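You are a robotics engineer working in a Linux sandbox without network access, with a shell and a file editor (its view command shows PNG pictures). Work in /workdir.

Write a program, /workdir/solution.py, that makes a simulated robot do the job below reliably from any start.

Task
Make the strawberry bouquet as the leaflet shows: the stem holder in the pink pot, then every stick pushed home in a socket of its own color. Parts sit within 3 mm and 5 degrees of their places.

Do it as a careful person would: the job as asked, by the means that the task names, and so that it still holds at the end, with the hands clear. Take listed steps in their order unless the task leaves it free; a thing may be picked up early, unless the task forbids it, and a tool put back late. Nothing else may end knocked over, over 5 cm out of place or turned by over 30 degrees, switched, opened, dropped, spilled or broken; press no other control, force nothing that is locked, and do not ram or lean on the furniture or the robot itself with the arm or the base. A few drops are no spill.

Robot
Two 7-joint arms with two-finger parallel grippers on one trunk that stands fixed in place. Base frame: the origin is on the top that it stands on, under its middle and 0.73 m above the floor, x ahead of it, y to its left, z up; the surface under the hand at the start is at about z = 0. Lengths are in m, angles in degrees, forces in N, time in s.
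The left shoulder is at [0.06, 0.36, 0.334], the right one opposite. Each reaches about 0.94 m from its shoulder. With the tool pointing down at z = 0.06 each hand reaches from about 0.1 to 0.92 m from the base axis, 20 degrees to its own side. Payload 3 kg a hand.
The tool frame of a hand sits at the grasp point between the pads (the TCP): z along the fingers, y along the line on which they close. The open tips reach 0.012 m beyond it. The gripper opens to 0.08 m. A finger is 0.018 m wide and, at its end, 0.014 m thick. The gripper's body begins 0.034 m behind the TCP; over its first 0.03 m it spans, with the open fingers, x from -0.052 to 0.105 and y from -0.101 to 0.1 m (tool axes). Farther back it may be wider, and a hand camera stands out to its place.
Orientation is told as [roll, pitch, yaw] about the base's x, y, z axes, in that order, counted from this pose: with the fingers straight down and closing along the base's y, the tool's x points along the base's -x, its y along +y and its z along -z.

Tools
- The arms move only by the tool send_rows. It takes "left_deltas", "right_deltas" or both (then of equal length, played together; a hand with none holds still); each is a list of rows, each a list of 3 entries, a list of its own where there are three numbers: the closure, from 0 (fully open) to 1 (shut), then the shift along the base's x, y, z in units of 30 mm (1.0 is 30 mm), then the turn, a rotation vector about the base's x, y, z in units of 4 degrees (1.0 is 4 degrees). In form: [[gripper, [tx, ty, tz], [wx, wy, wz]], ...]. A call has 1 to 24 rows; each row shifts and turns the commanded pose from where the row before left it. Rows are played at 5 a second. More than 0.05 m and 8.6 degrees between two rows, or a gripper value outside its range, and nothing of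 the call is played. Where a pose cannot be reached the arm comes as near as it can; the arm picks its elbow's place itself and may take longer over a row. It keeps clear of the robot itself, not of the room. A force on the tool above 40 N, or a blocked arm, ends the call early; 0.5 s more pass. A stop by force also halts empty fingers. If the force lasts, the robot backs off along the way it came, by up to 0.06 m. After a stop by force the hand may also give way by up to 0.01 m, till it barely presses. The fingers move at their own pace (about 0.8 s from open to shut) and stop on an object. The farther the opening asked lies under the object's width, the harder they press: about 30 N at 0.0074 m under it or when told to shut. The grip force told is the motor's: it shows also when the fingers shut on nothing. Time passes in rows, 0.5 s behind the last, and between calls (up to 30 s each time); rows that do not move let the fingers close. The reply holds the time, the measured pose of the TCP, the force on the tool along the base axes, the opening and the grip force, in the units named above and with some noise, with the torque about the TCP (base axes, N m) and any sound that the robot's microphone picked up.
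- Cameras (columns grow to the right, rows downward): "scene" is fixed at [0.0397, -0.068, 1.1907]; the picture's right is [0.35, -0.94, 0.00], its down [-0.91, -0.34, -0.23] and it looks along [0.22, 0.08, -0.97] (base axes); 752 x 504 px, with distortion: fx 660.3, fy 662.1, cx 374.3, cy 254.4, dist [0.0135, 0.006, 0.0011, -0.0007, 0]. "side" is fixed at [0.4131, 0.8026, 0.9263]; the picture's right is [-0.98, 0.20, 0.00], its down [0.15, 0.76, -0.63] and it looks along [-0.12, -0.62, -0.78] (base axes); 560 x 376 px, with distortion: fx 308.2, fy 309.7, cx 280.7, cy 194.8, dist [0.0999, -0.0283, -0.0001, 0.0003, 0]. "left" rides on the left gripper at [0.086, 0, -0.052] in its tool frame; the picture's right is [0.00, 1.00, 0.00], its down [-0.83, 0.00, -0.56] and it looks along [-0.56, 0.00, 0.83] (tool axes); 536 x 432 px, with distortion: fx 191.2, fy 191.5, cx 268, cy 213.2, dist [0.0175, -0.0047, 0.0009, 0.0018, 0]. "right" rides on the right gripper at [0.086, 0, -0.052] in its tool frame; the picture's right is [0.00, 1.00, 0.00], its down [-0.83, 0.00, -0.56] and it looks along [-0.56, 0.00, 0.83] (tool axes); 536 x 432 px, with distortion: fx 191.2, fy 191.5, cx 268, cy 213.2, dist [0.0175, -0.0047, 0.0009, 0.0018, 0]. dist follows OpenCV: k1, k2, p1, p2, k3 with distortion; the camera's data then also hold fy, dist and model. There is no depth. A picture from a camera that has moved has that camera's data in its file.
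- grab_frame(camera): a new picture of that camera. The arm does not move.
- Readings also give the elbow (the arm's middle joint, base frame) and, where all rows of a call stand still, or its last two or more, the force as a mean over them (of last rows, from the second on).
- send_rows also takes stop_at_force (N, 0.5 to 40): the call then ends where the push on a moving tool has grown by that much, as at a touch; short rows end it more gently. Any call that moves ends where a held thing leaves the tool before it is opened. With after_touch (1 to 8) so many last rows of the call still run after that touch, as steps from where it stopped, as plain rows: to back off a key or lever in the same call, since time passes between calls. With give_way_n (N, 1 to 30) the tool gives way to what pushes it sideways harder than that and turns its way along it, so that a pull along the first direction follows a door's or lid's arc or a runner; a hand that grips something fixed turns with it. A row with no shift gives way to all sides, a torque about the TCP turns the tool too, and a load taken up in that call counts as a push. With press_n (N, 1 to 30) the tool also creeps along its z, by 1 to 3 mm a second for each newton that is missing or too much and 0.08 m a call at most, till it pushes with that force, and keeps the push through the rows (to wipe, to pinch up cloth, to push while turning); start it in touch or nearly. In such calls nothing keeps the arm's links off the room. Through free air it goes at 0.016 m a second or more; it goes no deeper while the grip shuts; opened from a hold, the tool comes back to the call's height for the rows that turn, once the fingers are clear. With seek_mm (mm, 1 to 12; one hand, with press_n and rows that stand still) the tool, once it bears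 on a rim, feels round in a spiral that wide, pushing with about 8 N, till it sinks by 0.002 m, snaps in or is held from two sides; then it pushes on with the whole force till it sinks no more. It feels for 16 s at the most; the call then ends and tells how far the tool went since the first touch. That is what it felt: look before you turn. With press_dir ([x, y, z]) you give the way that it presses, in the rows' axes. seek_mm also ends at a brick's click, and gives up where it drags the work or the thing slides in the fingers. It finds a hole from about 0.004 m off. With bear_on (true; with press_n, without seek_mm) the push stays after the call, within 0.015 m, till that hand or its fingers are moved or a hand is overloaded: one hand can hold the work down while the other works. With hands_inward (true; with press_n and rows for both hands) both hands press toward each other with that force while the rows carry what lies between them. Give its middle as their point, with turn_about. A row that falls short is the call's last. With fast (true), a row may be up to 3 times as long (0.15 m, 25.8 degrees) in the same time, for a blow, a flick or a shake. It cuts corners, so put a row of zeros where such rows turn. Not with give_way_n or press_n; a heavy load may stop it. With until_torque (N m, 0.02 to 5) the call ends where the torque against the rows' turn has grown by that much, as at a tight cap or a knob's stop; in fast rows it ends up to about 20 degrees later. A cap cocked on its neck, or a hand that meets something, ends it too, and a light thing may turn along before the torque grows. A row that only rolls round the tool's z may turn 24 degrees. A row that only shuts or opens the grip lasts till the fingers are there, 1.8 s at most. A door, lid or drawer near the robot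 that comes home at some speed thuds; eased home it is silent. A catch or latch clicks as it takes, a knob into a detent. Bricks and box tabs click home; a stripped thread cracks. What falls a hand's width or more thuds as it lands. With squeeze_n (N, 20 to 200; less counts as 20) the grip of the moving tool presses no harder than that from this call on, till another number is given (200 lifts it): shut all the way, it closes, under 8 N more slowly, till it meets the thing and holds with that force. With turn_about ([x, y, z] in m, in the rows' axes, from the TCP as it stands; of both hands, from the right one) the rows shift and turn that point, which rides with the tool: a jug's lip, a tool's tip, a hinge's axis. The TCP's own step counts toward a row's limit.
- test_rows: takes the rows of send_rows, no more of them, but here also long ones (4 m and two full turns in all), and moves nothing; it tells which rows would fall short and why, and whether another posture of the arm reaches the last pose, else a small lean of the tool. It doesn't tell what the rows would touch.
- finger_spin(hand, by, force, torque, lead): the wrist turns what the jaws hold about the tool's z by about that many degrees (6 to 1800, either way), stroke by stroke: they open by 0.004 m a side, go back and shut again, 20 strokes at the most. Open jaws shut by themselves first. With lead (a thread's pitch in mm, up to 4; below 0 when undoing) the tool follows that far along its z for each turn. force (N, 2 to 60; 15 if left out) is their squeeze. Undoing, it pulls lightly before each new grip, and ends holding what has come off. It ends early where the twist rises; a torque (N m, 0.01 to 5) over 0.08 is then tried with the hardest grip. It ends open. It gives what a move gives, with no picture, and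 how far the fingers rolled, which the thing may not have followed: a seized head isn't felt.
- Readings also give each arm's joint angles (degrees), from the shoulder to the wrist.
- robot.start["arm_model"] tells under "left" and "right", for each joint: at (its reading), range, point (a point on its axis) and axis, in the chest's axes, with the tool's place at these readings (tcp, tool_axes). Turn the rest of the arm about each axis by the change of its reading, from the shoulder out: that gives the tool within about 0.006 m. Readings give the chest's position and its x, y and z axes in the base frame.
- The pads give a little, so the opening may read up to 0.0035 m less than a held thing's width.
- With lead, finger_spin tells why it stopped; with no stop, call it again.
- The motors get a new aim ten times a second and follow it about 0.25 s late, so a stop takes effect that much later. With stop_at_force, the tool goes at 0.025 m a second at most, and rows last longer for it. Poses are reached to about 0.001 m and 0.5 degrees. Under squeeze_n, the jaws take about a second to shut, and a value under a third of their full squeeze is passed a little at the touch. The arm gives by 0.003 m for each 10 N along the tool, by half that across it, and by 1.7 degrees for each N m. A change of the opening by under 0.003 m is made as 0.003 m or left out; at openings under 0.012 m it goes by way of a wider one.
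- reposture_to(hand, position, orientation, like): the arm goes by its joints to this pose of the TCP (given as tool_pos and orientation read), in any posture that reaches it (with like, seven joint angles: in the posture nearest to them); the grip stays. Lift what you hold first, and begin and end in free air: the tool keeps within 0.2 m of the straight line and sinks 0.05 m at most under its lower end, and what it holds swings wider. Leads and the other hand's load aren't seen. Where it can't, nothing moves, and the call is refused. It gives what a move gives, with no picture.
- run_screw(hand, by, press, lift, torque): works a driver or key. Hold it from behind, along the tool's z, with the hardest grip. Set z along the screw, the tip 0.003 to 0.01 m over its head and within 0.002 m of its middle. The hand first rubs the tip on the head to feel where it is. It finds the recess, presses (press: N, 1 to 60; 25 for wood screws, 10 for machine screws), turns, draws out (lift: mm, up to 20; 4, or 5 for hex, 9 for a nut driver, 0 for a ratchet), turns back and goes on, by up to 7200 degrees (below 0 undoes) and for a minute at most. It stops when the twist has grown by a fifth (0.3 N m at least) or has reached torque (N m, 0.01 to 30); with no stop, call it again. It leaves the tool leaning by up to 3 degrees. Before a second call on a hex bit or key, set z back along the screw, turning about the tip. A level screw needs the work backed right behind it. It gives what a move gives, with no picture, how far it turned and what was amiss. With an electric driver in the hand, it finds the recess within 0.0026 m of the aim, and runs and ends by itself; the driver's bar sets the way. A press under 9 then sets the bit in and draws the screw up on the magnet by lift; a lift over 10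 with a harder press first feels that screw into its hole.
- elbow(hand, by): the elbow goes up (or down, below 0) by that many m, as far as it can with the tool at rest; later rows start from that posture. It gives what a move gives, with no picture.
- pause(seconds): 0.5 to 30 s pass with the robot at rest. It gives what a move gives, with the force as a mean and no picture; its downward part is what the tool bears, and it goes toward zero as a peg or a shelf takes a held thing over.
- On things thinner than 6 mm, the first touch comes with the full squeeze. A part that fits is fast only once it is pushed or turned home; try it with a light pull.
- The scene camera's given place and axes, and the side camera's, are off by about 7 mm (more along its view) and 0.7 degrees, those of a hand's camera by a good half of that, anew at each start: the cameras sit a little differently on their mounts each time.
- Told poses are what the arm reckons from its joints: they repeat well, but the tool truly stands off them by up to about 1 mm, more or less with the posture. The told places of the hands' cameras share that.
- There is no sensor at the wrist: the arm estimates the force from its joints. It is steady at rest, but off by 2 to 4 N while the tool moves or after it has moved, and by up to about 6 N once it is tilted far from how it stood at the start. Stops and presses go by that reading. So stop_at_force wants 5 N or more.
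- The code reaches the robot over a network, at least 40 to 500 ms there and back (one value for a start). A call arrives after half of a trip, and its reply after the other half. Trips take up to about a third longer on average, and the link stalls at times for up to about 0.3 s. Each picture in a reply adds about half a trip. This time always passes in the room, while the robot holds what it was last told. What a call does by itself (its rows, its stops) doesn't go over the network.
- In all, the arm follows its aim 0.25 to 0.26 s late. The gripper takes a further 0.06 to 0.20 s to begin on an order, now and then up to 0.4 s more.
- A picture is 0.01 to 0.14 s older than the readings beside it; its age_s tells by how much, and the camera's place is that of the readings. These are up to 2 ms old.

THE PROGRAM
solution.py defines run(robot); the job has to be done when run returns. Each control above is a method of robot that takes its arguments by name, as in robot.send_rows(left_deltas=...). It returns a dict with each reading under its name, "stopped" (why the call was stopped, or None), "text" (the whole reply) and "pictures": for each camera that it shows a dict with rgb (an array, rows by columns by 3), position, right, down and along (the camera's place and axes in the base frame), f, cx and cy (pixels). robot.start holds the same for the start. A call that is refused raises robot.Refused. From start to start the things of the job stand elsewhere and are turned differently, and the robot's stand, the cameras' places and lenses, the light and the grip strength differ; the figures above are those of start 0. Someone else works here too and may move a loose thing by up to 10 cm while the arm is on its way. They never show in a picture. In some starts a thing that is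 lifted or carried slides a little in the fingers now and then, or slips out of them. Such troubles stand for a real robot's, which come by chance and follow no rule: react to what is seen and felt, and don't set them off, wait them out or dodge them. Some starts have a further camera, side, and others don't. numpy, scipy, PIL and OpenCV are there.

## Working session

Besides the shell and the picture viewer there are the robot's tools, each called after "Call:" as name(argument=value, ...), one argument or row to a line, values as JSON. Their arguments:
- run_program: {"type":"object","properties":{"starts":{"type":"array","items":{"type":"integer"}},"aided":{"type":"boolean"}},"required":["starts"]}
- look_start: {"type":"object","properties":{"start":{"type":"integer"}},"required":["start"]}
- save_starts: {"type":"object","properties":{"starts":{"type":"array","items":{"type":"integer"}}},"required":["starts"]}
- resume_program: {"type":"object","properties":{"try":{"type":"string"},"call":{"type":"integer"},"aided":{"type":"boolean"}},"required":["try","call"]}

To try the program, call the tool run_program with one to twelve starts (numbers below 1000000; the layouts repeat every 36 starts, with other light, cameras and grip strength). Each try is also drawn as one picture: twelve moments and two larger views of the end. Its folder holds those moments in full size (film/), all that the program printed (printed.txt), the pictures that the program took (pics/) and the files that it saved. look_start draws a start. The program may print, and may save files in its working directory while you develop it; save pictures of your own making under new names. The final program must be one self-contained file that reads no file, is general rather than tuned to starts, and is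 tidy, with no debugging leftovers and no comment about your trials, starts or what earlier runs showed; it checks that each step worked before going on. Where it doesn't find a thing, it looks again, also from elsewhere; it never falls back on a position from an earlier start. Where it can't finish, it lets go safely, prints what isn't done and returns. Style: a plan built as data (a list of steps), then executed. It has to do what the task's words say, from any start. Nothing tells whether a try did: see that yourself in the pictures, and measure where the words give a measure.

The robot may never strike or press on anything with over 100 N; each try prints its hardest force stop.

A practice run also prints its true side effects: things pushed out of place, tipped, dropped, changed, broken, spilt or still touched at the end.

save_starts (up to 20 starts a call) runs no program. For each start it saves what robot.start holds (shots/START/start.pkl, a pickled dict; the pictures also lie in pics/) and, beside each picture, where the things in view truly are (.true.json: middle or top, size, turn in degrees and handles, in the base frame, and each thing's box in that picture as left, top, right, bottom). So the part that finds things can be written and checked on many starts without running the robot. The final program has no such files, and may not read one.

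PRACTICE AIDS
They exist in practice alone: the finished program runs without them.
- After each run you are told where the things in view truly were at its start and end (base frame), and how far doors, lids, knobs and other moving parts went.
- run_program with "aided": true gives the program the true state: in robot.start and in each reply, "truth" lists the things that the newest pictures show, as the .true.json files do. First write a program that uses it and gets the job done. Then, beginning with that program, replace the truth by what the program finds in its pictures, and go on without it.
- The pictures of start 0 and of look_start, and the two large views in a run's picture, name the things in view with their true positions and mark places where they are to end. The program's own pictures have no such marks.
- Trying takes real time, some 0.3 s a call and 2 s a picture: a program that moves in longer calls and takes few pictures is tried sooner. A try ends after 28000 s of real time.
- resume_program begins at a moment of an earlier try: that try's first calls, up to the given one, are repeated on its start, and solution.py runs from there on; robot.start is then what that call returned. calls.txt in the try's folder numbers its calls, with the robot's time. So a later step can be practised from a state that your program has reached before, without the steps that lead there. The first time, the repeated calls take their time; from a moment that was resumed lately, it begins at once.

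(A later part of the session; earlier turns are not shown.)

```bash
cd /workdir && cat src/f_motion.py && cat dev/hook.py dev/rec.py
```

```text
# ---------------------------------------------------------------------------- keeping clear

POLE = np.vstack([balls(np.linspace([0, 0, 0.1], [-0.17, 0, 0.8], 24), 0.028),
                  balls(np.linspace([-0.08, 0, 0.065], [0.06, 0, 0.065], 8), 0.042), balls([0, 0, 0.02], 0.055)])
LINK_MARGIN = 12 * MM


class Clearance:
    """Tells how clear one arm, with what it holds, stays of the table's things and the other arm."""

    def __init__(self, arm, table, things, opening, other_arm, held=None):
        self.arm, self.table, self.opening, self.held = arm, table, opening, held
        self.things = things
        self.other_arm, self.bulky = other_arm, np.vstack([POLE, other_arm])
        self.tree = cKDTree(things[:, :3])

    def near(self, points, reach):
        low, high = points.reshape(-1, 3).min(0) - reach, points.reshape(-1, 3).max(0) + reach
        things = np.vstack([self.things, self.bulky])
        return things[((things[:, :3] > low - things[:, 3:]) & (things[:, :3] < high + things[:, 3:])).all(1)]

    def to_things(self, some):
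        distance, index = self.tree.query(some[..., :3], k=2, distance_upper_bound=some[..., 3].max() + 0.07)
        radius = np.append(self.things[:, 3], 0)[index]
        return np.minimum((distance - radius).min(-1) - some[..., 3], 0.05).min(-1)

    def to_points(self, points):
        return self.to_things(np.concatenate([points, 0 * points[..., :1]], -1))

    def hand(self, tools, opening, way_in=0.0, shut_to=None):
        """Gaps of the fingers and of the gripper's body."""
        corners = place(tools, both_fingers(FINGER_CORNERS, opening)), place(tools, BODY_CORNERS)
        gaps = hand_gaps(tools, opening, self.near(np.concatenate(corners, 1), 0.04 + way_in), way_in, shut_to)
        return [np.minimum(gap, self.table.fixed_gap(points).min(1)) for gap, points in zip(gaps, corners)]

    def load(self, tools):
        """Gap of the held thing."""
        if self.held is None:
            return np.ones(len(tools))
        held = place_balls(tools, self.held)
        fixed = (self.table.fixed_gap(held[..., :3]) - held[..., 3]).min(-1)
        return np.minimum(np.minimum(self.to_things(held), ball_gap(held, self.bulky)), fixed)

    def links(self, postures):
        """Gap of the arm's links, less the margin that they need."""
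        frames = self.arm.frames(postures)
        links = self.arm.link_balls(frames)
        moving = links[:, LINK_OF_BALL >= 2]
        hand = place_balls(frames[:, 7], BODY_BALLS[::2] if self.held is None
                           else np.vstack([BODY_BALLS[::2], self.held[::3]]))
        trunk = np.concatenate([links[:, LINK_OF_BALL <= 1], np.broadcast_to(self.arm.foot, (len(links), 3, 4))], 1)
        return np.min([self.to_things(moving), ball_gap(moving, self.bulky), ball_gap(hand, self.other_arm),
                       (self.table.fixed_gap(moving[..., :3]) - moving[..., 3]).min(-1),
                       ball_gap(np.concatenate([links[:, -9:], hand], 1), trunk) + 8 * MM,
                       ball_gap(hand, links[:, 9:17])], 0) - LINK_MARGIN

    def free(self, postures):
        """The least of all gaps, for postures in free air."""
        tools = self.arm.tool(postures)
        return np.min([*self.hand(tools, self.opening), self.load(tools), self.links(postures) + LINK_MARGIN], 0)

    def postures_for(self, tools, near=None, step=8 * DEG, most=3):
        """Clear postures for the tool poses, a few for each: (index of the pose, posture, cost)."""
        index, postures = self.arm.solve(tools, step)
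        cost = self.arm.strain(postures)
        if near is not None:
            cost = cost + 0.05 * ((postures - near) ** 2).sum(1)
        order = np.lexsort((cost, index))
        index, postures, cost = index[order], postures[order], cost[order]
        rank = np.arange(len(index)) - np.searchsorted(index, index)
        keep = np.zeros(len(index), bool)
        for ranks in ((0, 2, 4), range(6, 16, 2), range(16, 60, 2)):
            enough = np.bincount(index[keep], minlength=len(tools)) >= most
            tried = np.nonzero(np.isin(rank, ranks) & ~enough[index])[0]
            if len(tried):
                gap = self.links(postures[tried])
                keep[tried] = gap > 0
                cost[tried] += np.exp(-np.maximum(gap, 0) / 0.01)
        return index[keep], postures[keep], cost[keep]

    def route(self, start, goal):
        """Waypoints, the goal last, between which the joints can move evenly; None if none are found."""
        ends = np.array([start, goal])
        end_gaps = self.free(ends)

        def passable(a, b):
            coarse = np.linspace(a, b, 5)
            postures = np.linspace(b, a, int(self.arm.apart(coarse[1:], coarse[:-1]).sum() / 0.015) + 2, endpoint=False)
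            for some in (postures[::5], postures):
                away = self.arm.apart(some[:, None], ends)
                needed = (end_gaps - 0.2 * np.abs(end_gaps) - MM + 6 * margin * away).min(1)
                if (self.free(some) < np.minimum(needed, margin)).any():
                    return False
            return True

        for margin, attempts in ((0.022, 120), (0.012, 300), (0.006, 500)):
            path = [start, goal] if passable(start, goal) else self.search(ends, passable, attempts)
            if path:
                short = [0]
                while short[-1] < len(path) - 1:
                    short.append(next(j for j in range(len(path) - 1, short[-1], -1)
                                      if j == short[-1] + 1 or passable(path[short[-1]], path[j])))
                return [path[j] for j in short[1:]]
        return None

    def search(self, ends, passable, attempts):
        """Grows paths from both ends, first by straight moves of the hand and then at random, until two meet."""
        random, paths = np.random.default_rng(attempts), [[[end]] for end in ends]
        outward = np.sign(self.arm.shoulder[1])
        escapes = [(side, self.arm.follow(ends[side], shifted(self.arm.tool(ends[side]), np.array(shift)), step=0.03))
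                   for shift in ((0, 0, 0.06), (0, 0, 0.13), (0.06, 0, 0.1), (0.15, 0, 0.12), (0.1, 0.1 * outward, 0.1))
                   for side in (0, 1)]
        aims = [(side, trail[-1]) for side, trail in escapes if trail is not None] + [(0, rest_posture(self.arm))]
        for attempt in range(attempts):
            if attempt < len(aims):
                side, aim = aims[attempt]
            else:
                side = attempt % 2
                aim = paths[side][random.integers(len(paths[side]))][-1]
                aim = aim + random.choice([0, 0.2]) * (rest_posture(self.arm) - aim) + random.normal(0, random.uniform(0.05, 0.4), 7)
                aim = np.clip(aim, self.arm.low + 4 * DEG, self.arm.high - 4 * DEG)
            own, other = (sorted(some, key=lambda path: norm(path[-1] - aim))[:2] for some in (paths[side], paths[1 - side]))
            grown = next((path + [aim] for path in own if passable(path[-1], aim)), None)
            if grown:
                paths[side].append(grown)
                met = next((path for path in other if passable(aim, path[-1])), None)
                if met:
                    return (grown + met[::-1])[::1 - 2 * side]
        return None


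def rest_posture(arm):
    """Hand high above the arm's own side, and the shoulder turned so that it leaves most room for the other arm."""
    return np.array([50, -5, -47, 92, 0, 95, 5] if arm.name == "right" else [-50, -5, 60, 92, 0, 95, 10]) * DEG


# ---------------------------------------------------------------------------- driving the robot

EMPTY = 1.2 * MM  # the opening under which the fingers have nothing between them


class Hand:
    """One arm of the robot: its pose, its grip and its camera."""

    def __init__(self, driver, name):
        self.driver, self.name = driver, name
        self.arm = Arm(name, driver.robot.start)
        self.closure = 1 - self.opening / FULL_OPENING
        self.held = None  # the thing in the fingers, with its frame in the tool's

    def reading(self, key):
        return np.array(self.driver.readings[f"{self.name}_{key}"], float)

    @property
    def tool(self):
        turn = Rotation.from_euler("xyz", self.reading("orientation"), degrees=True)
        return pose(self.reading("tool_pos"), turn.as_matrix() @ TOOL_DOWN)

    @property
    def posture(self):
        return self.reading("joint angles") * DEG * self.arm.sense

    @property
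    def opening(self):
        return float(self.reading("opening"))

    @property
    def load(self):
        """The held thing, in the base frame."""
        return self.held.at(self.tool @ self.held.frame)

    def take(self, thing, frame):
        """Notes that the fingers have closed on the thing, which has this frame in the tool's."""
        self.held = Stick(thing.kind, frame) if thing.kind else make_holder(frame)
        self.held.hinge, self.held.leeway = invert(frame), leeway([2, 1, 2], [3, 5, 3])

    def balls(self):
        own = self.arm.balls(self.posture, self.opening)
        return own if self.held is None else np.vstack([own, self.load.balls()])

    def send(self, rows, **options):
        rows = [[float(np.clip(self.closure, 0, 1)), (shift / 0.03).tolist(), (turn / (4 * DEG)).tolist()]
                for shift, turn in rows]
        return self.driver.call("send_rows", **{f"{self.name}_deltas": rows}, **options)

    def move(self, goal, step=0.015, **options):
        """A straight move.  Returns why it stopped early, or None."""
        shift, turn = offset(self.tool, goal)
        count = int(np.ceil(max(norm(shift) / step, norm(turn) / (5 * DEG), 1)))
        for first in range(0, count, 24):
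            stopped = self.send([(shift / count, turn / count)] * min(24, count - first), **options)
            if stopped:
                return stopped
        return None

    def grip(self, opening, squeeze=200):
        if abs(opening - self.opening) > 1.5 * MM:
            self.closure = 1 - opening / FULL_OPENING
            self.send([(np.zeros(3), np.zeros(3))], squeeze_n=squeeze)

    def swing(self, posture):
        """An even move of the joints, in parts short enough to stay near a straight line."""
        start = self.posture
        for parts in range(1, 12):
            steps = np.linspace(start, posture, 8 * parts + 1)
            points = self.arm.tool(steps)[:, :3, 3]
            arcs = np.array([points[8 * i:8 * i + 9] for i in range(parts)])
            bulge = norm(arcs - np.linspace(arcs[:, 0], arcs[:, -1], 9, axis=1)).max()
            dip = (arcs[:, [0, -1], 2].min(1) - arcs[..., 2].min(1)).max()
            if bulge < 0.08 and dip < 0.025 and np.abs(posture - start).max() < parts * 100 * DEG:
                break
        for target in steps[8::8]:
            tool = self.arm.tool(target)
            turn = Rotation.from_matrix(tool[:3, :3] @ TOOL_DOWN).as_euler("xyz", degrees=True)
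            stopped = self.driver.call("reposture_to", hand=self.name, position=tool[:3, 3].tolist(),
                                       orientation=turn.tolist(), like=(target / DEG * self.arm.sense).tolist())
            if stopped:
                return stopped
            if self.arm.apart(self.posture, target) > 0.05:
                return "the arm took another posture"
        return None




# ======== development hook (not part of the final program)
import pickle as _pk, time as _tm, traceback as _tb
_run = run
_L = dict(calls=[], events=[], pics=0, truth=None, t=0)
def _say(*a): print('%d' % _L['t'], *a, flush=True)
def _r(v, n=1): return str((np.round(np.asarray(v, float), n) + 0).tolist()).replace(' ', '').replace('0.', '.' if n > 1 else '0.')
class _Rec:
    def __init__(s, robot): s._robot = robot; s.start = robot.start; s.Refused = robot.Refused
    def __getattr__(s, name):
        def f(**kw):
            r = getattr(s._robot, name)(**kw)
            keep = {k: v for k, v in r.items() if k != 'pictures'}
            if name == 'grab_frame':
                _L['pics'] += 1; _L['truth'] = r.get('truth')
                keep['pictures'] = {c: {k: v for k, v in p.items() if k != 'rgb'} for c, p in r['pictures'].items()}
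            _L['t'] = r.get('time_s', _L['t']); _L['calls'].append((name, kw, keep))
            return r
        return f
def _true(thing, frame=None):
    if not _L['truth']: return ''
    t = thing.at(thing.frame if frame is None else frame)
    if t.kind:
        c = [x for x in _L['truth'] if x['name'].startswith(t.kind.name)]
        if not c: return 'true ?'
        d = [t.tip + t.axis * x['size'][2] / 2 - x['centre'] for x in c]; i = int(np.argmin(norm(np.array(d))))
        return 'err %s tilt %.0f' % (_r(d[i] * 1e3), np.degrees(np.arccos(t.axis[2])) - c[i]['tilt']) if norm(d[i]) < .05 else 'true ?'
    c = [x for x in _L['truth'] if x['name'] == ('stem holder' if len(t.solids) > 1 else 'pink pot')]
    return 'err %s' % _r((t.position + t.axis * c[0]['size'][2] / 2 - c[0]['centre']) * 1e3) if c else 'true ?'
def _name(t): return t.kind.colour if t.kind else 'holder' if len(t.solids) > 1 else 'pot'
def _thing(t): return dict(name=_name(t), frame=t.frame, hinge=t.hinge, leeway=t.leeway, racked=getattr(t, 'racked', 0), socket=getattr(t, 'socket', None))
def _view(v): return dict(pic=v.pic, told=v.told, cam=v.camera.frame, green=v.green, shaded=v.shaded, wobble=v.wobble.frame, open=cv2.imencode('.png', (v.open > .5).astype('u1'))[1])
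def _wrap(cls, name):
    def deco(g):
        f = getattr(cls, name); setattr(cls, name, lambda self, *a, **k: g(f, self, *a, **k))
    return deco
@_wrap(Workplace, 'look')
def _(f, s, *a, **k):
    v = f(s, *a, **k); v.pic = _L['pics']; v.green = v.camera.green; return v
def _ev(t, v): return 'ev %.2f %s' % (evidence(t, v), _r([*support(t, [v], .5), coloured(t, v)] if t.kind else [], 2))
@_wrap(Workplace, 'call')
def _(f, s, c, **k):
    r = f(s, c, **k)
    if r and 'force' not in r: _say('   stop:', r[:150]); _L['events'].append(dict(what='stop', call=c, args=k, calls=len(_L['calls']), text=r))
    return r
@_wrap(Workplace, 'survey')
def _(f, s):
    n = _L['pics']; f(s); T = s.table
    _say('SURVEY pics %d-%d' % (n + 1, _L['pics']), 'sticks', len(T.sticks), 'loose', sum(not x.standing for x in T.sticks), 'planted', sum(x.socket is not None for x in T.sticks), 'seated', T.seated)
    _L['events'].append(dict(what='survey', pics=(n + 1, _L['pics']), calls=len(_L['calls']), cams={h: (s.cameras[h].frame, s.cameras[h].green) for h in HANDS}, held=[h.held and _thing(h.held) for h in s.hands.values()], walls=(T.right, T.left, T.front), pot=T.pot.frame, holder=T.holder and T.holder.frame, racks=[r.frame for r in T.racks], leaflet=T.leaflet.frame, sticks=[(KINDS.index(x.kind), x.frame, x.racked, x.socket) for x in T.sticks]))
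@_wrap(Workplace, 'spot')
def _(f, s, t, view, *g):
    b = t.at(g[0]) if g else t; r = f(s, t, view, *g); x = r or b; V = s.shown(t, view, x)
    _say('    see#%d' % view.pic, _name(t), '' if r else 'NOT SEEN', _ev(x, V), 'd', _r((x.position - b.position) * 1e3), '%.0fdeg' % (angle_between(x.axis, b.axis) / DEG), _true(x))
    _L['events'].append(dict(what='find', before=_thing(b), after=_thing(x), ok=bool(r), views=[_view(V)], truth=_L['truth'])); return r
@_wrap(Workplace, 'stands')
def _(f, s, t, view):
    b = t.at(t.frame); V = s.shown(t, view); r = f(s, t, view)
    _say('    stands#%d' % view.pic, r, _ev(t, V), 'lean %.1f' % (angle_between(t.axis, b.axis) / DEG), _true(t))
    _L['events'].append(dict(what='find', before=_thing(b), after=_thing(t), ok=bool(r), views=[_view(V)], truth=_L['truth'])); return r
@_wrap(Workplace, 'refit_hold')
def _(f, s, h, view, re):
    b = h.held; tool = h.tool; t, V = f(s, h, view, re)
    _say('    hold#%d' % view.pic, 'was %.2f' % evidence(b, V), _ev(t, V), *(('at', _r(t.position * 1e3), 'tip', _r(t.tip * 1e3 if t.kind else t.axis * 57), _true(t, tool @ t.frame)) if len(re) > 3 else ()), *(('dtip', _r((t.tip - b.tip) * 1e3), 'TIP' if shows_tip(V, t) else '') if t.kind else ()))
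    _L['events'].append(dict(what='hold', before=_thing(b), after=_thing(t), views=[_view(V)], tool=tool, truth=_L['truth'])); return t, V
@_wrap(Job, 'take_aim')
def _(f, s, w, holder, far):
    r = f(s, w, holder, far); m = r[0].frame @ SOCKETS[w.socket][1]; d = w.hand.load.tip - m[:3, 3]; x = unit(across(w.hand.tool[:3, 0], m[:3, 2]))
    if not far: _say('    off', _r(np.array([d @ x, d @ np.cross(m[:3, 2], x), d @ m[:3, 2]]) * 1e3), 'ang %.1f' % (angle_between(w.hand.load.axis, m[:3, 2]) / DEG))
    return r
@_wrap(Job, 'ease')
def _(f, s, h, goal, *a, **k):
    r = f(s, h, goal, *a, **k)
    if r: _say('    touch short %.1f' % (r * 1e3))
    return r
def _grasp(what, w, t): _say(what, w.hand.name, _name(t), _r(t.position, 3), 'set', _r(w.grasp.settings / GRASP_UNITS, 0).replace('.0', ''), 'cost %.1f' % w.cost, 'exit', w.exit and len(w.exit), 'call', len(_L['calls']))
@_wrap(Job, 'pick')
def _(f, s, w):
    _grasp('  PICK', w, w.thing); return f(s, w)
@_wrap(Job, 'close_on')
def _(f, s, w, seen):
    if not w.exit: _grasp('  TAKE', w, w.thing)
    r = f(s, w, seen); _say('    shut %.1f of %.1f' % (w.hand.opening * 1e3, w.grasp.width * 1e3)); return r
@_wrap(Job, 'insert')
def _(f, s, w):
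    _say('  INSERT', w.hand.name, w.socket, 'cost %.1f' % w.cost, 'call', len(_L['calls'])); return f(s, w)
@_wrap(Job, 'set_down')
def _(f, s, w, t):
    _say('  SET DOWN', _r(t[:3, 3], 3), 'call', len(_L['calls'])); return f(s, w, t)
@_wrap(Job, 'release')
def _(f, s, h, *a):
    if h.held: _L['events'].append(dict(what='release', hand=h.name, thing=_thing(h.load)))
    return f(s, h, *a)
def run(robot):
    import sys, io
    out, t0 = sys.stdout, _tm.process_time()
    sys.stdout = log = io.StringIO()
    try: _run(_Rec(robot))
    except Exception: print(_tb.format_exc())
    finally: sys.stdout = out
    text = log.getvalue(); open('log.txt', 'w').write(text)
    _pk.dump(dict(start={k: v for k, v in robot.start.items()}, **_L), open('rec.pkl', 'wb'))
    lines = text.splitlines()
    print('\n'.join(l[:110] for l in lines if l[:1].isalpha())[-600:]); print('t %.0f cpu %.0f calls %d pics %d' % (_L['t'], _tm.process_time() - t0, len(_L['calls']), _L['pics']))
exec(open('/workdir/dev/env.py').read())
def rec(run): 
    d=glob.glob(f'/workdir/runs/{run}')[0]; R=pickle.load(open(d+'/rec.pkl','rb')); R['dir']=d; return R
KBY={k.colour:k for k in KINDS}
def pic(R,i):
    if 'P' not in R:
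        R['P']=[None]+[next(iter(rep['pictures'].items())) for c,kw,rep in R['calls'] if c=='grab_frame']
        R['F']=[None]+[f for f in sorted(glob.glob(R['dir']+'/pics/*.png')) if not f.split('/')[-1].startswith('000')]
    p=dict(R['P'][i][1]); p['rgb']=cv2.imread(R['F'][i])[...,::-1].copy(); return p
def mkview(R,d):
    c=Camera(); c.frame=d['cam']; c.green=d['green']; p=pic(R,d['pic']); v=View(p,c); v.told=d['told']; v.shaded=d.get('shaded',False); v.open=cv2.imdecode(d['open'],0).astype('f4'); v.rgb=cv2.undistort(p['rgb'],v.lens,np.array(p['dist'])); v.pic=d['pic']; return v
def mkthing(d):
    t=make_holder(d['frame']) if d['name']=='holder' else make_pot(d['frame']) if d['name']=='pot' else Stick(KBY[d['name']],d['frame'],d['racked'],d['socket'])
    t.hinge=d['hinge']; t.leeway=d['leeway']; return t
def events(R,what,pics=None): return [e for e in R['events'] if e['what']==what and (pics is None or e['views'][-1]['pic'] in pics)]
def show(R,e,size=110,scale=3,gain=1.3,which='after'):
    v=mkview(R,e['views'][-1]); t=mkthing(e[which]); im=draw(v,[t],scale,gain=gain)
    px=v.project(t.balls()[:,:3])[0].clip(0,[535,431]); c=((px.min(0)+px.max(0))/2).clip(size,[536-size,432-size]).astype(int)
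    im=im[(c[1]-size)*scale:(c[1]+size)*scale,(c[0]-size)*scale:(c[0]+size)*scale].copy(); cv2.putText(im,'%s#%d'%(e['what'],v.pic),(4,16),0,.6,(0,255,255),2); return im
def table_of(e):
    T=Table(*e['walls']); T.pot=make_pot(e['pot']); T.holder=make_holder(e['holder']) if e['holder'] is not None else None; T.leaflet=make_leaflet(e['leaflet'])
    T.racks=[make_block(f,np.array(h)*RACK_PITCH) for f,h in zip(e['racks'],RACK_HOLES)]; T.sticks=[Stick(KINDS[i],f,r,s) for i,f,r,s in e['sticks']]; return T
def readings(R,n):
    return next(rep for c,kw,rep in R['calls'][:n][::-1] if c!='grab_frame')
class _Replay:
    class Refused(Exception): pass
    def __init__(s,R): s.R=R; s.start=R['start']
    def grab_frame(s,camera): return dict(pictures={camera:pic(s.R,s.n)})
def survey_of(R,e,fresh=False):
    """the views of a recorded survey, the held things and the table before it"""
    P=_Replay(R); W=Job(P); n=0; V=[]
    S=events(R,'survey'); i=[x['calls'] for x in S].index(e['calls'])
    if i and not fresh:
        for h in HANDS: W.cameras[h].frame,W.cameras[h].green=S[i-1]['cams'][h]
    for h,d in zip(HANDS,e['held']):
        if d: W.hands[h].held=mkthing(d)
    for c,kw,rep in R['calls'][:e['calls']]:
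        if c!='grab_frame': W.readings=rep; continue
        n+=1
        if n>=e['pics'][0]:
            P.n=n; v=W.look(W.hands[kw['camera']]); v.paint_balls(v.open,v.bodies,MM); p=pic(R,n); v.rgb=cv2.undistort(p['rgb'],v.lens,np.array(p['dist'])); v.pic=n; v.truth=rep.get('truth'); V.append(v)
    return V,[h.held for h in W.hands.values() if h.held]
```

```bash
cd /workdir && cat src/b_arm.py; ls runs; cat dev/fake.py | head -50
```

```text
# ---------------------------------------------------------------------------- the arms

TOOL_DOWN = np.diag([-1.0, 1.0, -1.0])
FULL_OPENING = 80 * MM
JOINT_OFFSETS = np.array([[0, 0, 0], [0, 0, 0], [0, 0, 0], [82.5, 0, 316], [-82.5, 0, 384],
                          [0, 0, 0], [-88, 0, 107], [0, 0, 100]]) * MM
# Balls (link, x, y, z, radius) that wrap the links of the right arm; the left is its mirror image.
LINK_BALLS = np.array([
    [0, 0, 0, -165, 62], [0, 0, -10, -110, 64], [0, 0, -35, -55, 64], [0, 0, -68, 0, 64],
    [1, 0, 20, 0, 64], [1, 0, 68, 0, 64], [1, 0, 35, 55, 64], [1, 0, 10, 110, 62], [1, 0, 0, 165, 60],
    [2, 0, 0, 220, 60], [2, 30, 15, 270, 62], [2, 82, 55, 316, 60],
    [3, 0, -55, 0, 60], [3, 0, 0, 0, 58], [3, -45, -20, 45, 62], [3, -82, 0, 95, 60],
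    [4, 0, 0, -235, 58], [4, 0, 25, -185, 52], [4, 0, 60, -140, 42], [4, 0, 82, -95, 40],
    [4, 0, 88, -50, 44], [4, 0, 78, 0, 52], [4, 0, 30, 0, 56],
    [5, 0, -5, 0, 54], [5, -45, 0, -15, 54], [5, -88, 0, -35, 50], [5, -88, 0, 0, 50], [5, -88, 0, 35, 48]])
LINK_OF_BALL = LINK_BALLS[:, 0]
# Boxes of the gripper in the tool frame, mirrored in y: body, collar, block, camera, stalk, wrist.
BODY_BOXES = np.array([
    [-21, 21, -103, 103, -125, -34], [-30, 30, -40, 40, -115, -70], [-53, -20, -19, 19, -87, -45],
    [74, 112, -15, 15, -86, -51], [20, 80, -6, 6, -103, -70], [-45, 45, -45, 45, -165, -111],
    [-26, 26, -95, 95, -163, -118]]) * MM
# Boxes of a finger, with y counted from its pad.
FINGER_BOXES = np.array([[-9, 9, 0, 14, -6, 12], [-10, 10, 1, 20, -18, -6], [-11, 11, 4, 27, -36, -18]]) * MM
BODY_CORNERS, FINGER_CORNERS = (np.vstack([grid(box[:2], box[2:4], box[4:]) for box in boxes])
                                for boxes in (BODY_BOXES, FINGER_BOXES))
BODY_BALLS = np.vstack([
    balls(grid([0], span(-84, 84, 28), [-54, -80, -106]), 25), balls([[-35, 0, -58], [-35, 0, -76]], 25),
    balls([94, 0, -68], 23), balls([[35, 0, -95], [50, 0, -88], [65, 0, -81]], 10),
    balls([0, 0, -138], 52), balls([[0, -68, -140], [0, 68, -140]], 30)]) * MM
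FINGER_BALLS = np.array([[0, 7, 4, 11], [0, 10, -8, 11], [0, 16, -20, 12], [0, 17, -30, 12]]) * MM
# The camera's frame (right, down, along) in the tool frame, as built.
CAMERA_MOUNT = pose([0.0863, 0, -0.052], spin(1, -34 * DEG) @ spin(2, 90 * DEG))


def both_fingers(points, opening):
    """Points or balls of one finger, for both fingers at one or more openings."""
    one = points + np.multiply.outer(opening, np.eye(points.shape[1])[1] / 2)[..., None, :]
    return np.concatenate([one, one * (1 - 2 * np.eye(points.shape[1])[1])], -2)


def hand_balls(opening):
    return np.vstack([BODY_BALLS, both_fingers(FINGER_BALLS, opening)])


def hand_gaps(tools, opening, things, way_in=0.0, shut_to=None):
    """Least distance of the fingers and of the body from the balls, for each tool pose.

    way_in adds the room swept while coming in along the tool's z, shut_to that swept by closing.
    """
    fingers, body = np.full((2, len(tools)), 0.04)
    outer, inner = (np.broadcast_to(gap, len(tools)).astype(np.float32) / 2
                    for gap in (opening, opening if shut_to is None else shut_to))
    chunk = max(1, 200000 // max(len(things), 1))
    for first in range(0, len(tools), chunk):
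        local = place(invert(tools[first:first + chunk]), things[:, :3]).astype(np.float32)
        x, y, z = local[..., 0], np.abs(local[..., 1]), local[..., 2]
        reach = things[:, 3] + 0.04
        which, ball = np.nonzero((x > -0.053 - reach) & (x < 0.112 + reach) & (y < 0.103 + reach)
                                 & (z < 0.012 + reach) & (z > -0.165 - way_in - reach))
        x, y, z, which = x[which, ball], y[which, ball], z[which, ball], which + first
        for out, boxes, low, high in ((fingers, FINGER_BOXES, inner[which], outer[which]), (body, BODY_BOXES, 0, 0)):
            gaps = np.min([box_gap(x, y, z, (x0, x1, y0 + low, y1 + high, z0 - way_in, z1))
                           for x0, x1, y0, y1, z0, z1 in boxes.tolist()], 0)
            np.minimum.at(out, which, gaps - things[ball, 3])
    return fingers, body


class Arm:
    """Kinematics of one arm.  Postures are in radians, with the same sense on both sides."""

    def __init__(self, name, start):
        model = start["arm_model"][name]
        self.name = name
        self.sense = np.array([-1, 1, -1, 1, -1, 1, -1]) if name == "left" else np.ones(7)
        self.shoulder = np.array(model["point"][0]) + start["chest position"]
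        self.low, self.high = np.sort(np.array(model["range"]) * DEG * self.sense[:, None], 1).T
        self.foot = balls(self.shoulder * [1, 1, 0] + [[0, 0, 0.02], [0, 0, 0.09], [-0.07, 0, 0.04]],
                          [0.105, 0.08, 0.105])

    def frames(self, postures):
        """The seven link frames and the tool frame: (..., 8, 4, 4)."""
        frame, out = pose(self.shoulder), []
        for joint in range(7):
            frame = frame @ pose(JOINT_OFFSETS[joint], spin(1 if joint % 2 else 2, postures[..., joint]))
            out.append(frame)
        return np.stack(out + [frame @ pose(JOINT_OFFSETS[7])], -3)

    def tool(self, postures):
        return self.frames(postures)[..., 7, :, :]

    def link_balls(self, frames):
        links = frames[..., LINK_OF_BALL, :3, :]
        local = LINK_BALLS[:, 1:4] * MM * [1, self.sense[0], 1]
        centres = np.einsum("...kij,kj->...ki", links[..., :3], local) + links[..., 3]
        return np.concatenate([centres, np.broadcast_to(LINK_BALLS[:, 4:] * MM, centres.shape[:-1] + (1,))], -1)

    def balls(self, posture, opening):
        """The whole arm, as the other arm has to keep clear of it."""
        frames = self.frames(posture)
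        return np.vstack([self.foot, self.link_balls(frames) + [0, 0, 0, 10 * MM], place_balls(frames[7], hand_balls(opening))])

    def probes(self, postures):
        """A few points of the arm, to measure how far it moves."""
        frames = self.frames(postures)
        tips = place(frames[..., 7, :, :], np.array([[0, 0, 0.1], [0.1, 0, -0.06], [0, 0.1, -0.06], [0, -0.1, -0.06]]))
        return np.concatenate([frames[..., 3:5, :3, 3], tips], -2)

    def apart(self, postures, others):
        return norm(self.probes(postures) - self.probes(others)).max(-1)

    def slack(self, postures):
        """How far the postures stay from the joint limits."""
        return np.minimum(postures - self.low, self.high - postures).min(-1)

    def solve(self, tools, step=5 * DEG, slack=4 * DEG):
        """Postures for the tool poses, sampled over the last joint: (index of the pose, posture)."""
        tools = np.reshape(tools, (-1, 4, 4))
        last = np.arange(self.low[6] + slack, self.high[6] - slack, step)
        wrist = tools[:, None, :3, :3] @ spin(2, -last)
        back = np.einsum("nkji,nj->nki", wrist, self.shoulder - tools[:, :3, 3]) + JOINT_OFFSETS[6:].sum(0)
        (ux, _, uz), (fx, _, fz) = JOINT_OFFSETS[3:5]
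        upper, fore = np.hypot(ux, uz), np.hypot(fx, fz)
        bend = ((back ** 2).sum(-1) - upper ** 2 - fore ** 2) / (2 * upper * fore)
        q4 = np.arccos(np.clip(bend, -1, 1)) + np.arctan2(ux, uz) - np.arctan2(fx, fz)
        side, ahead = uz * np.sin(q4) - ux * np.cos(q4) - fx, -(ux * np.sin(q4) + uz * np.cos(q4) + fz)
        reach = np.hypot(back[..., 0], back[..., 2])
        index, k = np.nonzero((np.abs(bend) < 0.96) & (np.abs(ahead) < reach) & (q4 < self.high[3] - slack))
        back, wrist, q4, side, ahead, reach = (v[index, k] for v in (back, wrist, q4, side, ahead, reach))
        found = []
        for flip in (1, -1):
            q6 = flip * np.arccos(ahead / reach) - np.arctan2(back[:, 0], back[:, 2])
            q6 = (q6 + np.pi / 2) % (2 * np.pi) - np.pi / 2
            q5 = np.arctan2(-back[:, 1] * side, (np.cos(q6) * back[:, 0] + np.sin(q6) * back[:, 2]) * side)
            axes = wrist @ spin(1, -q6) @ spin(2, -q5) @ spin(1, -q4)
            for lean in (1, -1):
                found.append(np.stack([np.arctan2(lean * axes[:, 1, 2], lean * axes[:, 0, 2]),
                                       lean * np.arccos(np.clip(axes[:, 2, 2], -1, 1)),
                                       np.arctan2(lean * axes[:, 2, 1], -lean * axes[:, 2, 0]),
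                                       q4, q5, q6, last[k]], 1))
        postures, index = np.concatenate(found), np.tile(index, 4)
        keep = (self.slack(postures) > slack) & (np.abs(postures[:, [0, 2]]).max(1) < 115 * DEG)
        return index[keep], postures[keep]

    def follow(self, posture, *goals, step=0.012):
        """The postures that the controller takes on straight moves, or None where it would fall short."""
        aims, trail = [self.tool(posture)], [posture]
        for goal in goals:
            start = aims[-1]
            shift, turn = offset(start, goal)
            aims += [between(start, goal, share) for share in span(0, 1, step / max(norm(shift), 0.15 * norm(turn), 1e-6))[1:]]
        for aim in aims[1:]:
            q = trail[-1]
            for _ in range(2):
                frames = self.frames(q)
                axes = frames[np.arange(7), :3, [2, 1, 2, 1, 2, 1, 2]]
                jacobian = np.hstack([np.cross(axes, frames[7, :3, 3] - frames[:7, :3, 3]), axes]).T
                miss = np.concatenate(offset(frames[7], aim))
                q = q + jacobian.T @ np.linalg.solve(jacobian @ jacobian.T + 1e-6 * np.eye(6), miss)
            if self.slack(q) < 1.5 * DEG or np.abs(q - trail[-1]).max() > 14 * DEG or q[3] < 38 * DEG:
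                return None
            trail.append(q)
        return np.array(trail)

    def strain(self, postures):
        """A cost that favours an upright elbow and joints well inside their ranges."""
        room = np.minimum(postures - self.low, self.high - postures)
        near_limit = np.exp(-room / (np.array([15, 15, 15, 5, 15, 12, 15]) * DEG)).sum(-1)
        return (postures[..., [0, 2, 4]] ** 2 @ [0.15, 0.3, 0.15]) + 1.5 * near_limit


002_start1
004_start21
005_start21
006_start21
007_start0
007_start1
007_start2
008_start2
009_start0
009_start1
009_start10
009_start11
009_start12
009_start3
009_start4
009_start5
009_start6
009_start7
009_start8
009_start9
010_start21
011_start13
011_start14
011_start15
011_start16
011_start17
011_start18
011_start19
011_start20
011_start21
011_start22
011_start23
011_start24
012_start0
012_start3
012_start6
013_start0
013_start1
013_start3
013_start6
014_start1
015_start3
015_start6
016_start0
016_start3
016_start6
# runs solution.py on a purely kinematic robot with the vision's verdicts stubbed: catches slips in the code
import sys,os,time,pickle; sys.path.insert(0,'/workdir')
from lib0 import load
exec(compile(open('/workdir/solution.py').read(),'solution.py','exec'))
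_e=open('/workdir/dev/env.py').read(); exec(_e[_e.index('def load_table'):_e.index('def top_map')])
K=int(sys.argv[1]); os.makedirs(f'/tmp/fake{K}',exist_ok=True); os.chdir(f'/tmp/fake{K}')
class Fake:
    class Refused(Exception): pass
    def __init__(s,k): s.start=load(k); s.r=dict(s.start); s.arms={h:Arm(h,s.start) for h in HANDS}; s.want=0
    def q(s,h): return np.array(s.r[h+'_joint angles'])*DEG*s.arms[h].sense
    def put(s,h,q):
        s.r=dict(s.r); T=s.arms[h].tool(q); s.r[h+'_tool_pos']=T[:3,3]; s.r[h+'_orientation']=Rotation.from_matrix(T[:3,:3]@TOOL_DOWN).as_euler('xyz',degrees=True); s.r[h+'_joint angles']=q/DEG*s.arms[h].sense; s.r['time_s']+=1; s.r['pictures']={}
    def reposture_to(s,hand,position,orientation,like): s.put(hand,np.array(like)*DEG*s.arms[hand].sense); return s.r
    def send_rows(s,**kw):
        for h in HANDS:
            R=kw.get(h+'_deltas')
            if R:
                assert len(R)<=24 and all(norm(np.array(r[1]))*.03<=.05 and norm(np.array(r[2]))*4<=8.6 for r in R)
                T=s.arms[h].tool(s.q(h)); G=pose(T[:3,3]+.03*np.sum([r[1] for r in R],0),Rotation.from_rotvec(4*DEG*np.sum([r[2] for r in R],0)).as_matrix()@T[:3,:3])
                t=s.arms[h].follow(s.q(h),G)
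                if t is None: print('NOFOLLOW'); i,q=s.arms[h].solve(G,slack=0); t=[q[np.argmin(norm(q-s.q(h)))]]
                s.put(h,t[-1]); s.r[h+'_opening']=.08*(1-R[-1][0]) if R[-1][0]<1 else s.want if s.r[h+'_opening']>s.want+.002 else s.r[h+'_opening']
        return s.r
    def grab_frame(s,camera):
        p=dict(s.start['pictures'][camera]); T=s.arms[camera].tool(s.q(camera))@CAMERA_MOUNT; p.update(position=T[:3,3],right=T[:3,0],down=T[:3,1],along=T[:3,2]); return dict(pictures={camera:p})
F=Fake(K); _T=[]
def read_table(views,held,earlier):
    if not _T: _T.append(load_table(K))
    return _T[0]
_fit,_evi,_st=fit,evidence,shows_tip
def fit(things,views,*a,**k): _fit([t.at(t.frame) for t in things],views[-1:],(2,))
def evidence(t,v): _evi(t,v); return .6
def shows_tip(v,t): _st(v,t); return True
_co=Job.close_on
def co(s,w,*a): F.want=float(w.grasp.width)-.001; return _co(s,w,*a)
Job.close_on=co
_ez=Job.ease
def ez(s,h,goal,*a,**k):
    r=_ez(s,h,goal,*a,**k)
    if h.held and h.held.kind and s.table.seated and min(norm(h.load.tip-(s.table.home(i)[:3,3]-s.table.home(i)[:3,2]*SOCKETS[i][0].length)) for i in range(17))<.012: return OVERSHOOT-.001
    return r
Job.ease=ez
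run(F)
```

```bash
cd /workdir && grep -nE "hold#|Another|Setback|PICK|TAKE|INSERT|SURVEY" runs/016_start3/log.txt | cut -c1-135 | sed -n 1,400p | grep -B4 -A3 -E "Another|Setback" | head -90
```

```text
22:120   PICK left white [.262,-.311,.12] set [0,0,240,0,4,0,8] cost 1.4 exit 1 call 71
25:140     hold#24 was 0.29 ev 0.36 [.11,.85,.69] at [0.9,0.4,3.5] tip [0.7,0.6,117.5] err [0.1,-0.2,-0.2] tilt 0 dtip [0.2,-0.8,0.8] T
26:140   INSERT left 2 cost 0.1 call 80
27:144     hold#25 was 0.21 ev 0.44 [.28,.77,.66] dtip [2.9,6.7,-0.6] TIP
28:Another way is needed: the stick has slid in the fingers.
29:147     hold#26 was 0.14 ev 0.44 [.26,.82,.74] at [0.6,0.4,2.6] tip [1.7,6.9,116.4] err [1.2,-0.7,0.8] tilt 0 dtip [1.0,6.3,-1.1] TI
30:147   INSERT left 3 cost 0.1 call 86
31:151     hold#27 was 0.51 ev 0.59 [.5,.78,.82] dtip [-0.3,0.6,0.5] 
--
109:409   INSERT left 5 cost 0.1 call 230
110:416     hold#60 was 0.57 ev 0.65 [.65,.65,.61] dtip [1.3,-1.1,-0.2] 
112:418     hold#61 was 0.60 ev 0.73 [.76,.68,.64] dtip [-0.2,-1.3,-0.1] 
117:426   PICK right red [.497,-.113,.007] set [95,99,86,6,8,0,8] cost 9.6 exit 1 call 241
122:Another way is needed: the stick has turned in the fingers.
124:470   TAKE left red [.364,-.108,.39] set [0,-30,180,0,4,0,8] cost 1.2 exit None call 264
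126:485     hold#67 was 0.13 ev 0.70 [.76,.57,.86] at [-1.4,0.0,8.8] tip [-79.0,-0.3,127.7] true ? dtip [-3.5,3.9,0.0] TIP
127:485   INSERT left 6 cost 0.1 call 271
128:490     hold#68 was 0.55 ev 0.71 [.74,.65,.84] dtip [3.4,-0.2,3.0] 
130:492     hold#69 was 0.50 ev 0.67 [.75,.5,.85] dtip [7.8,0.1,5.2] 
134:496     hold#70 was 0.48 ev 0.61 [.62,.6,.88] dtip [1.1,-0.5,1.5] 
138:501     hold#71 was 0.58 ev 0.66 [.68,.62,.85] dtip [2.7,0.1,2.4] 
142:Another way is needed: the stick does not find its socket.
143:507     hold#72 was 0.54 ev 0.61 [.67,.5,.89] at [-2.2,0.5,9.2] tip [-78.3,-0.8,129.1] true ? dtip [0.6,-0.5,1.4] TIP
144:507   INSERT left 6 cost 5.0 call 293
145:508     hold#73 was 0.66 ev 0.77 [.81,.69,.88] dtip [2.1,0.2,1.7] 
--
179:617     hold#87 was 0.34 ev 0.58 [.56,.62,.73] at [-1.1,-0.2,4.1] tip [-14.3,-0.2,88.8] err [-0.5,0.0,0.2] tilt -0 dtip [1.1,-1.3,1
180:618     hold#88 was 0.33 ev 0.53 [.48,.64,.73] at [-0.9,-0.2,4.0] tip [-13.6,-0.3,88.7] err [-0.1,-0.3,0.1] tilt -0 dtip [1.8,-1.4,
181:618   INSERT right 10 cost 0.3 call 354
182:624     hold#89 was 0.36 ev 0.66 [.65,.69,.84] dtip [-2.3,-6.2,-0.1] 
183:Another way is needed: the stick has slid in the fingers.
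184:627     hold#90 was 0.08 ev 0.72 [.7,.75,.83] at [0.2,0.1,7.6] tip [-10.3,-6.5,92.3] err [0.2,-1.3,1.6] tilt -1 dtip [3.3,-6.2,3.6]
185:627   INSERT right 16 cost 1.2 call 360
186:635     hold#91 was 0.08 ev 0.71 [.7,.73,.78] dtip [-2.5,4.5,3.7] 
187:Another way is needed: the stick has slid in the fingers.
188:639     hold#92 was 0.11 ev 0.65 [.59,.77,.79] at [2.1,-0.3,11.9] tip [-7.9,-2.1,97.0] err [-1.2,0.1,2.8] tilt 0 dtip [2.4,4.4,4.6]
189:639   INSERT right 10 cost 0.6 call 368
190:645     hold#93 was 0.74 ev 0.79 [.82,.75,.85] dtip [0.2,0.4,0.0] 
192:Setback: the holder is not where it was seen.
193:708 SURVEY pics 94-107 sticks 16 loose 2 planted 11 seated True
194:716     hold#108 was 0.15 ev 0.56 [.52,.65,.8] at [3.9,1.2,15.1] tip [-6.6,-7.7,99.7] err [-3.3,1.1,5.8] tilt -2 dtip [1.4,-5.6,2.7
195:716   INSERT right 9 cost 0.6 call 423
196:720     hold#109 was 0.47 ev 0.62 [.58,.71,.83] dtip [-6.3,0.5,0.0] 
198:722     hold#110 was 0.39 ev 0.51 [.44,.64,.83] dtip [-5.9,0.8,0.2] 
202:727     hold#111 was 0.41 ev 0.53 [.48,.63,.84] dtip [-6.4,0.4,0.0] 
206:732     hold#112 was 0.41 ev 0.52 [.43,.7,.84] dtip [-6.4,0.6,0.3] 
210:Another way is needed: the stick does not find its socket.
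211:740     hold#113 was 0.49 ev 0.52 [.41,.73,.84] at [3.3,1.2,16.4] tip [-4.1,-7.9,101.3] err [-2.3,0.4,5.9] tilt -1 dtip [2.4,-0.2,1
212:740   INSERT right 14 cost 1.0 call 443
214:Another way is needed: the right hand was held up: refused: it found no way there; nothing moved.
215:749     hold#114 was 0.32 ev 0.43 [.27,.74,.78] at [2.3,0.0,17.6] tip [-4.1,-8.0,102.7] err [-0.4,-4.2,2.3] tilt -0 dtip [0.1,-0.1,
216:749   INSERT right 16 cost 1.0 call 447
217:755     hold#115 was 0.63 ev 0.73 [.78,.63,.84] dtip [-4.6,0.0,-0.5] 
219:Setback: the holder is not where it was seen.
220:Setback: the right hand has lost its load.
221:839 SURVEY pics 126-139 sticks 17 loose 3 planted 11 seated True
222:839   PICK right pink [.31,.152,.092] set [0,30,210,0,4,0,8] cost 0.7 exit 1 call 523
225:870     hold#141 was 0.24 ev 0.63 [.58,.74,.8] at [0.2,-0.1,3.5] tip [42.8,0.8,77.8] err [-2.1,-0.7,-0.2] tilt -0 dtip [-0.3,1.9,1.
--
266:954   PICK right pink [.372,.299,.017] set [70,90,165,0,2,0,9] cost 5.4 exit 1 call 589
271:982   TAKE left pink [.357,-.042,.358] set [0,40,120,0,4,0,8] cost 1.0 exit None call 604
273:996     hold#160 was 0.46 ev 0.58 [.48,.77,.85] at [-2.1,0.4,4.6] tip [51.9,0.8,71.1] err [-1.1,-0.8,0.5] tilt 0 dtip [-1.7,0.0,1.3
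274:996   INSERT left 14 cost -0.1 call 611
275:Another way is needed: the left hand has no clear way.
276:996     hold#161 was 0.57 ev 0.62 [.56,.75,.85] at [-3.0,0.5,4.8] tip [52.1,0.8,70.5] err [-0.7,-0.4,-0.7] tilt 1 dtip [0.2,0.0,-0.
277:996   INSERT left 15 cost 0.9 call 612
278:1009     hold#162 was 0.32 ev 0.37 [.35,.43,.51] dtip [-0.2,-0.8,-0.1] 
280:1011     hold#163 was 0.32 ev 0.34 [.37,.29,.61] dtip [0.1,0.7,-0.4] 
284:1014     hold#164 was 0.29 ev 0.35 [.37,.3,.61] dtip [0.0,0.9,-0.3] 
288:1018     hold#165 was 0.28 ev 0.30 [.36,.17,.62] dtip [0.1,2.6,-0.2] 
292:Another way is needed: the stick does not find its socket.
293:1025     hold#166 was 0.39 ev 0.57 [.45,.79,.71] at [-4.0,0.5,4.5] tip [50.7,-0.3,70.5] err [-1.3,0.4,0.4] tilt 1 dtip [-1.4,-1.1,0
294:1025   INSERT left 16 cost 2.0 call 636
295:1028     hold#167 was 0.25 ev 0.30 [.3,.29,.51] dtip [0.1,-0.5,0.3] 
297:1030     hold#168 was 0.21 ev 0.30 [.28,.33,.54] dtip [0.9,4.8,0.0] 
301:1033     hold#169 was 0.26 ev 0.31 [.33,.29,.49] dtip [0.6,-1.0,-0.3] 
305:1037     hold#170 was 0.22 ev 0.32 [.33,.32,.53] dtip [0.9,4.6,-0.2] 
310:Setback: the stick is not seen standing in its socket.
311:1094 SURVEY pics 172-185 sticks 17 loose 3 planted 14 seated True
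312:1094   PICK left pink [.299,-.12,.018] set [70,110,105,0,2,0,9] cost 6.2 exit 1 call 698
315:Setback: the left hand has lost its load.
316:1172 SURVEY pics 187-200 sticks 17 loose 3 planted 14 seated True
317:1172   PICK right pink [.326,-.116,.017] set [55,110,135,0,2,0,9] cost 4.1 exit 1 call 752
321:1211   TAKE left pink [.466,.104,.396] set [0,30,105,0,4,0,8] cost 1.2 exit None call 766
323:1225     hold#203 was 0.37 ev 0.64 [.51,.88,.8] at [-2.1,0.6,3.4] tip [42.5,-0.9,76.6] err [-1.1,-1.0,1.1] tilt 1 dtip [1.9,0.5,-1.
324:1225   INSERT left 16 cost 0.5 call 773
325:1234     hold#204 was 0.27 ev 0.37 [.42,.27,.64] dtip [-0.4,-4.3,0.4] 
327:1237     hold#205 was 0.26 ev 0.33 [.37,.27,.65] dtip [0.9,-5.5,-1.4] 
329:Setback: the holder is not where it was seen.
331:Setback: the left hand was held up: refused: it found no way there; nothing moved.
```

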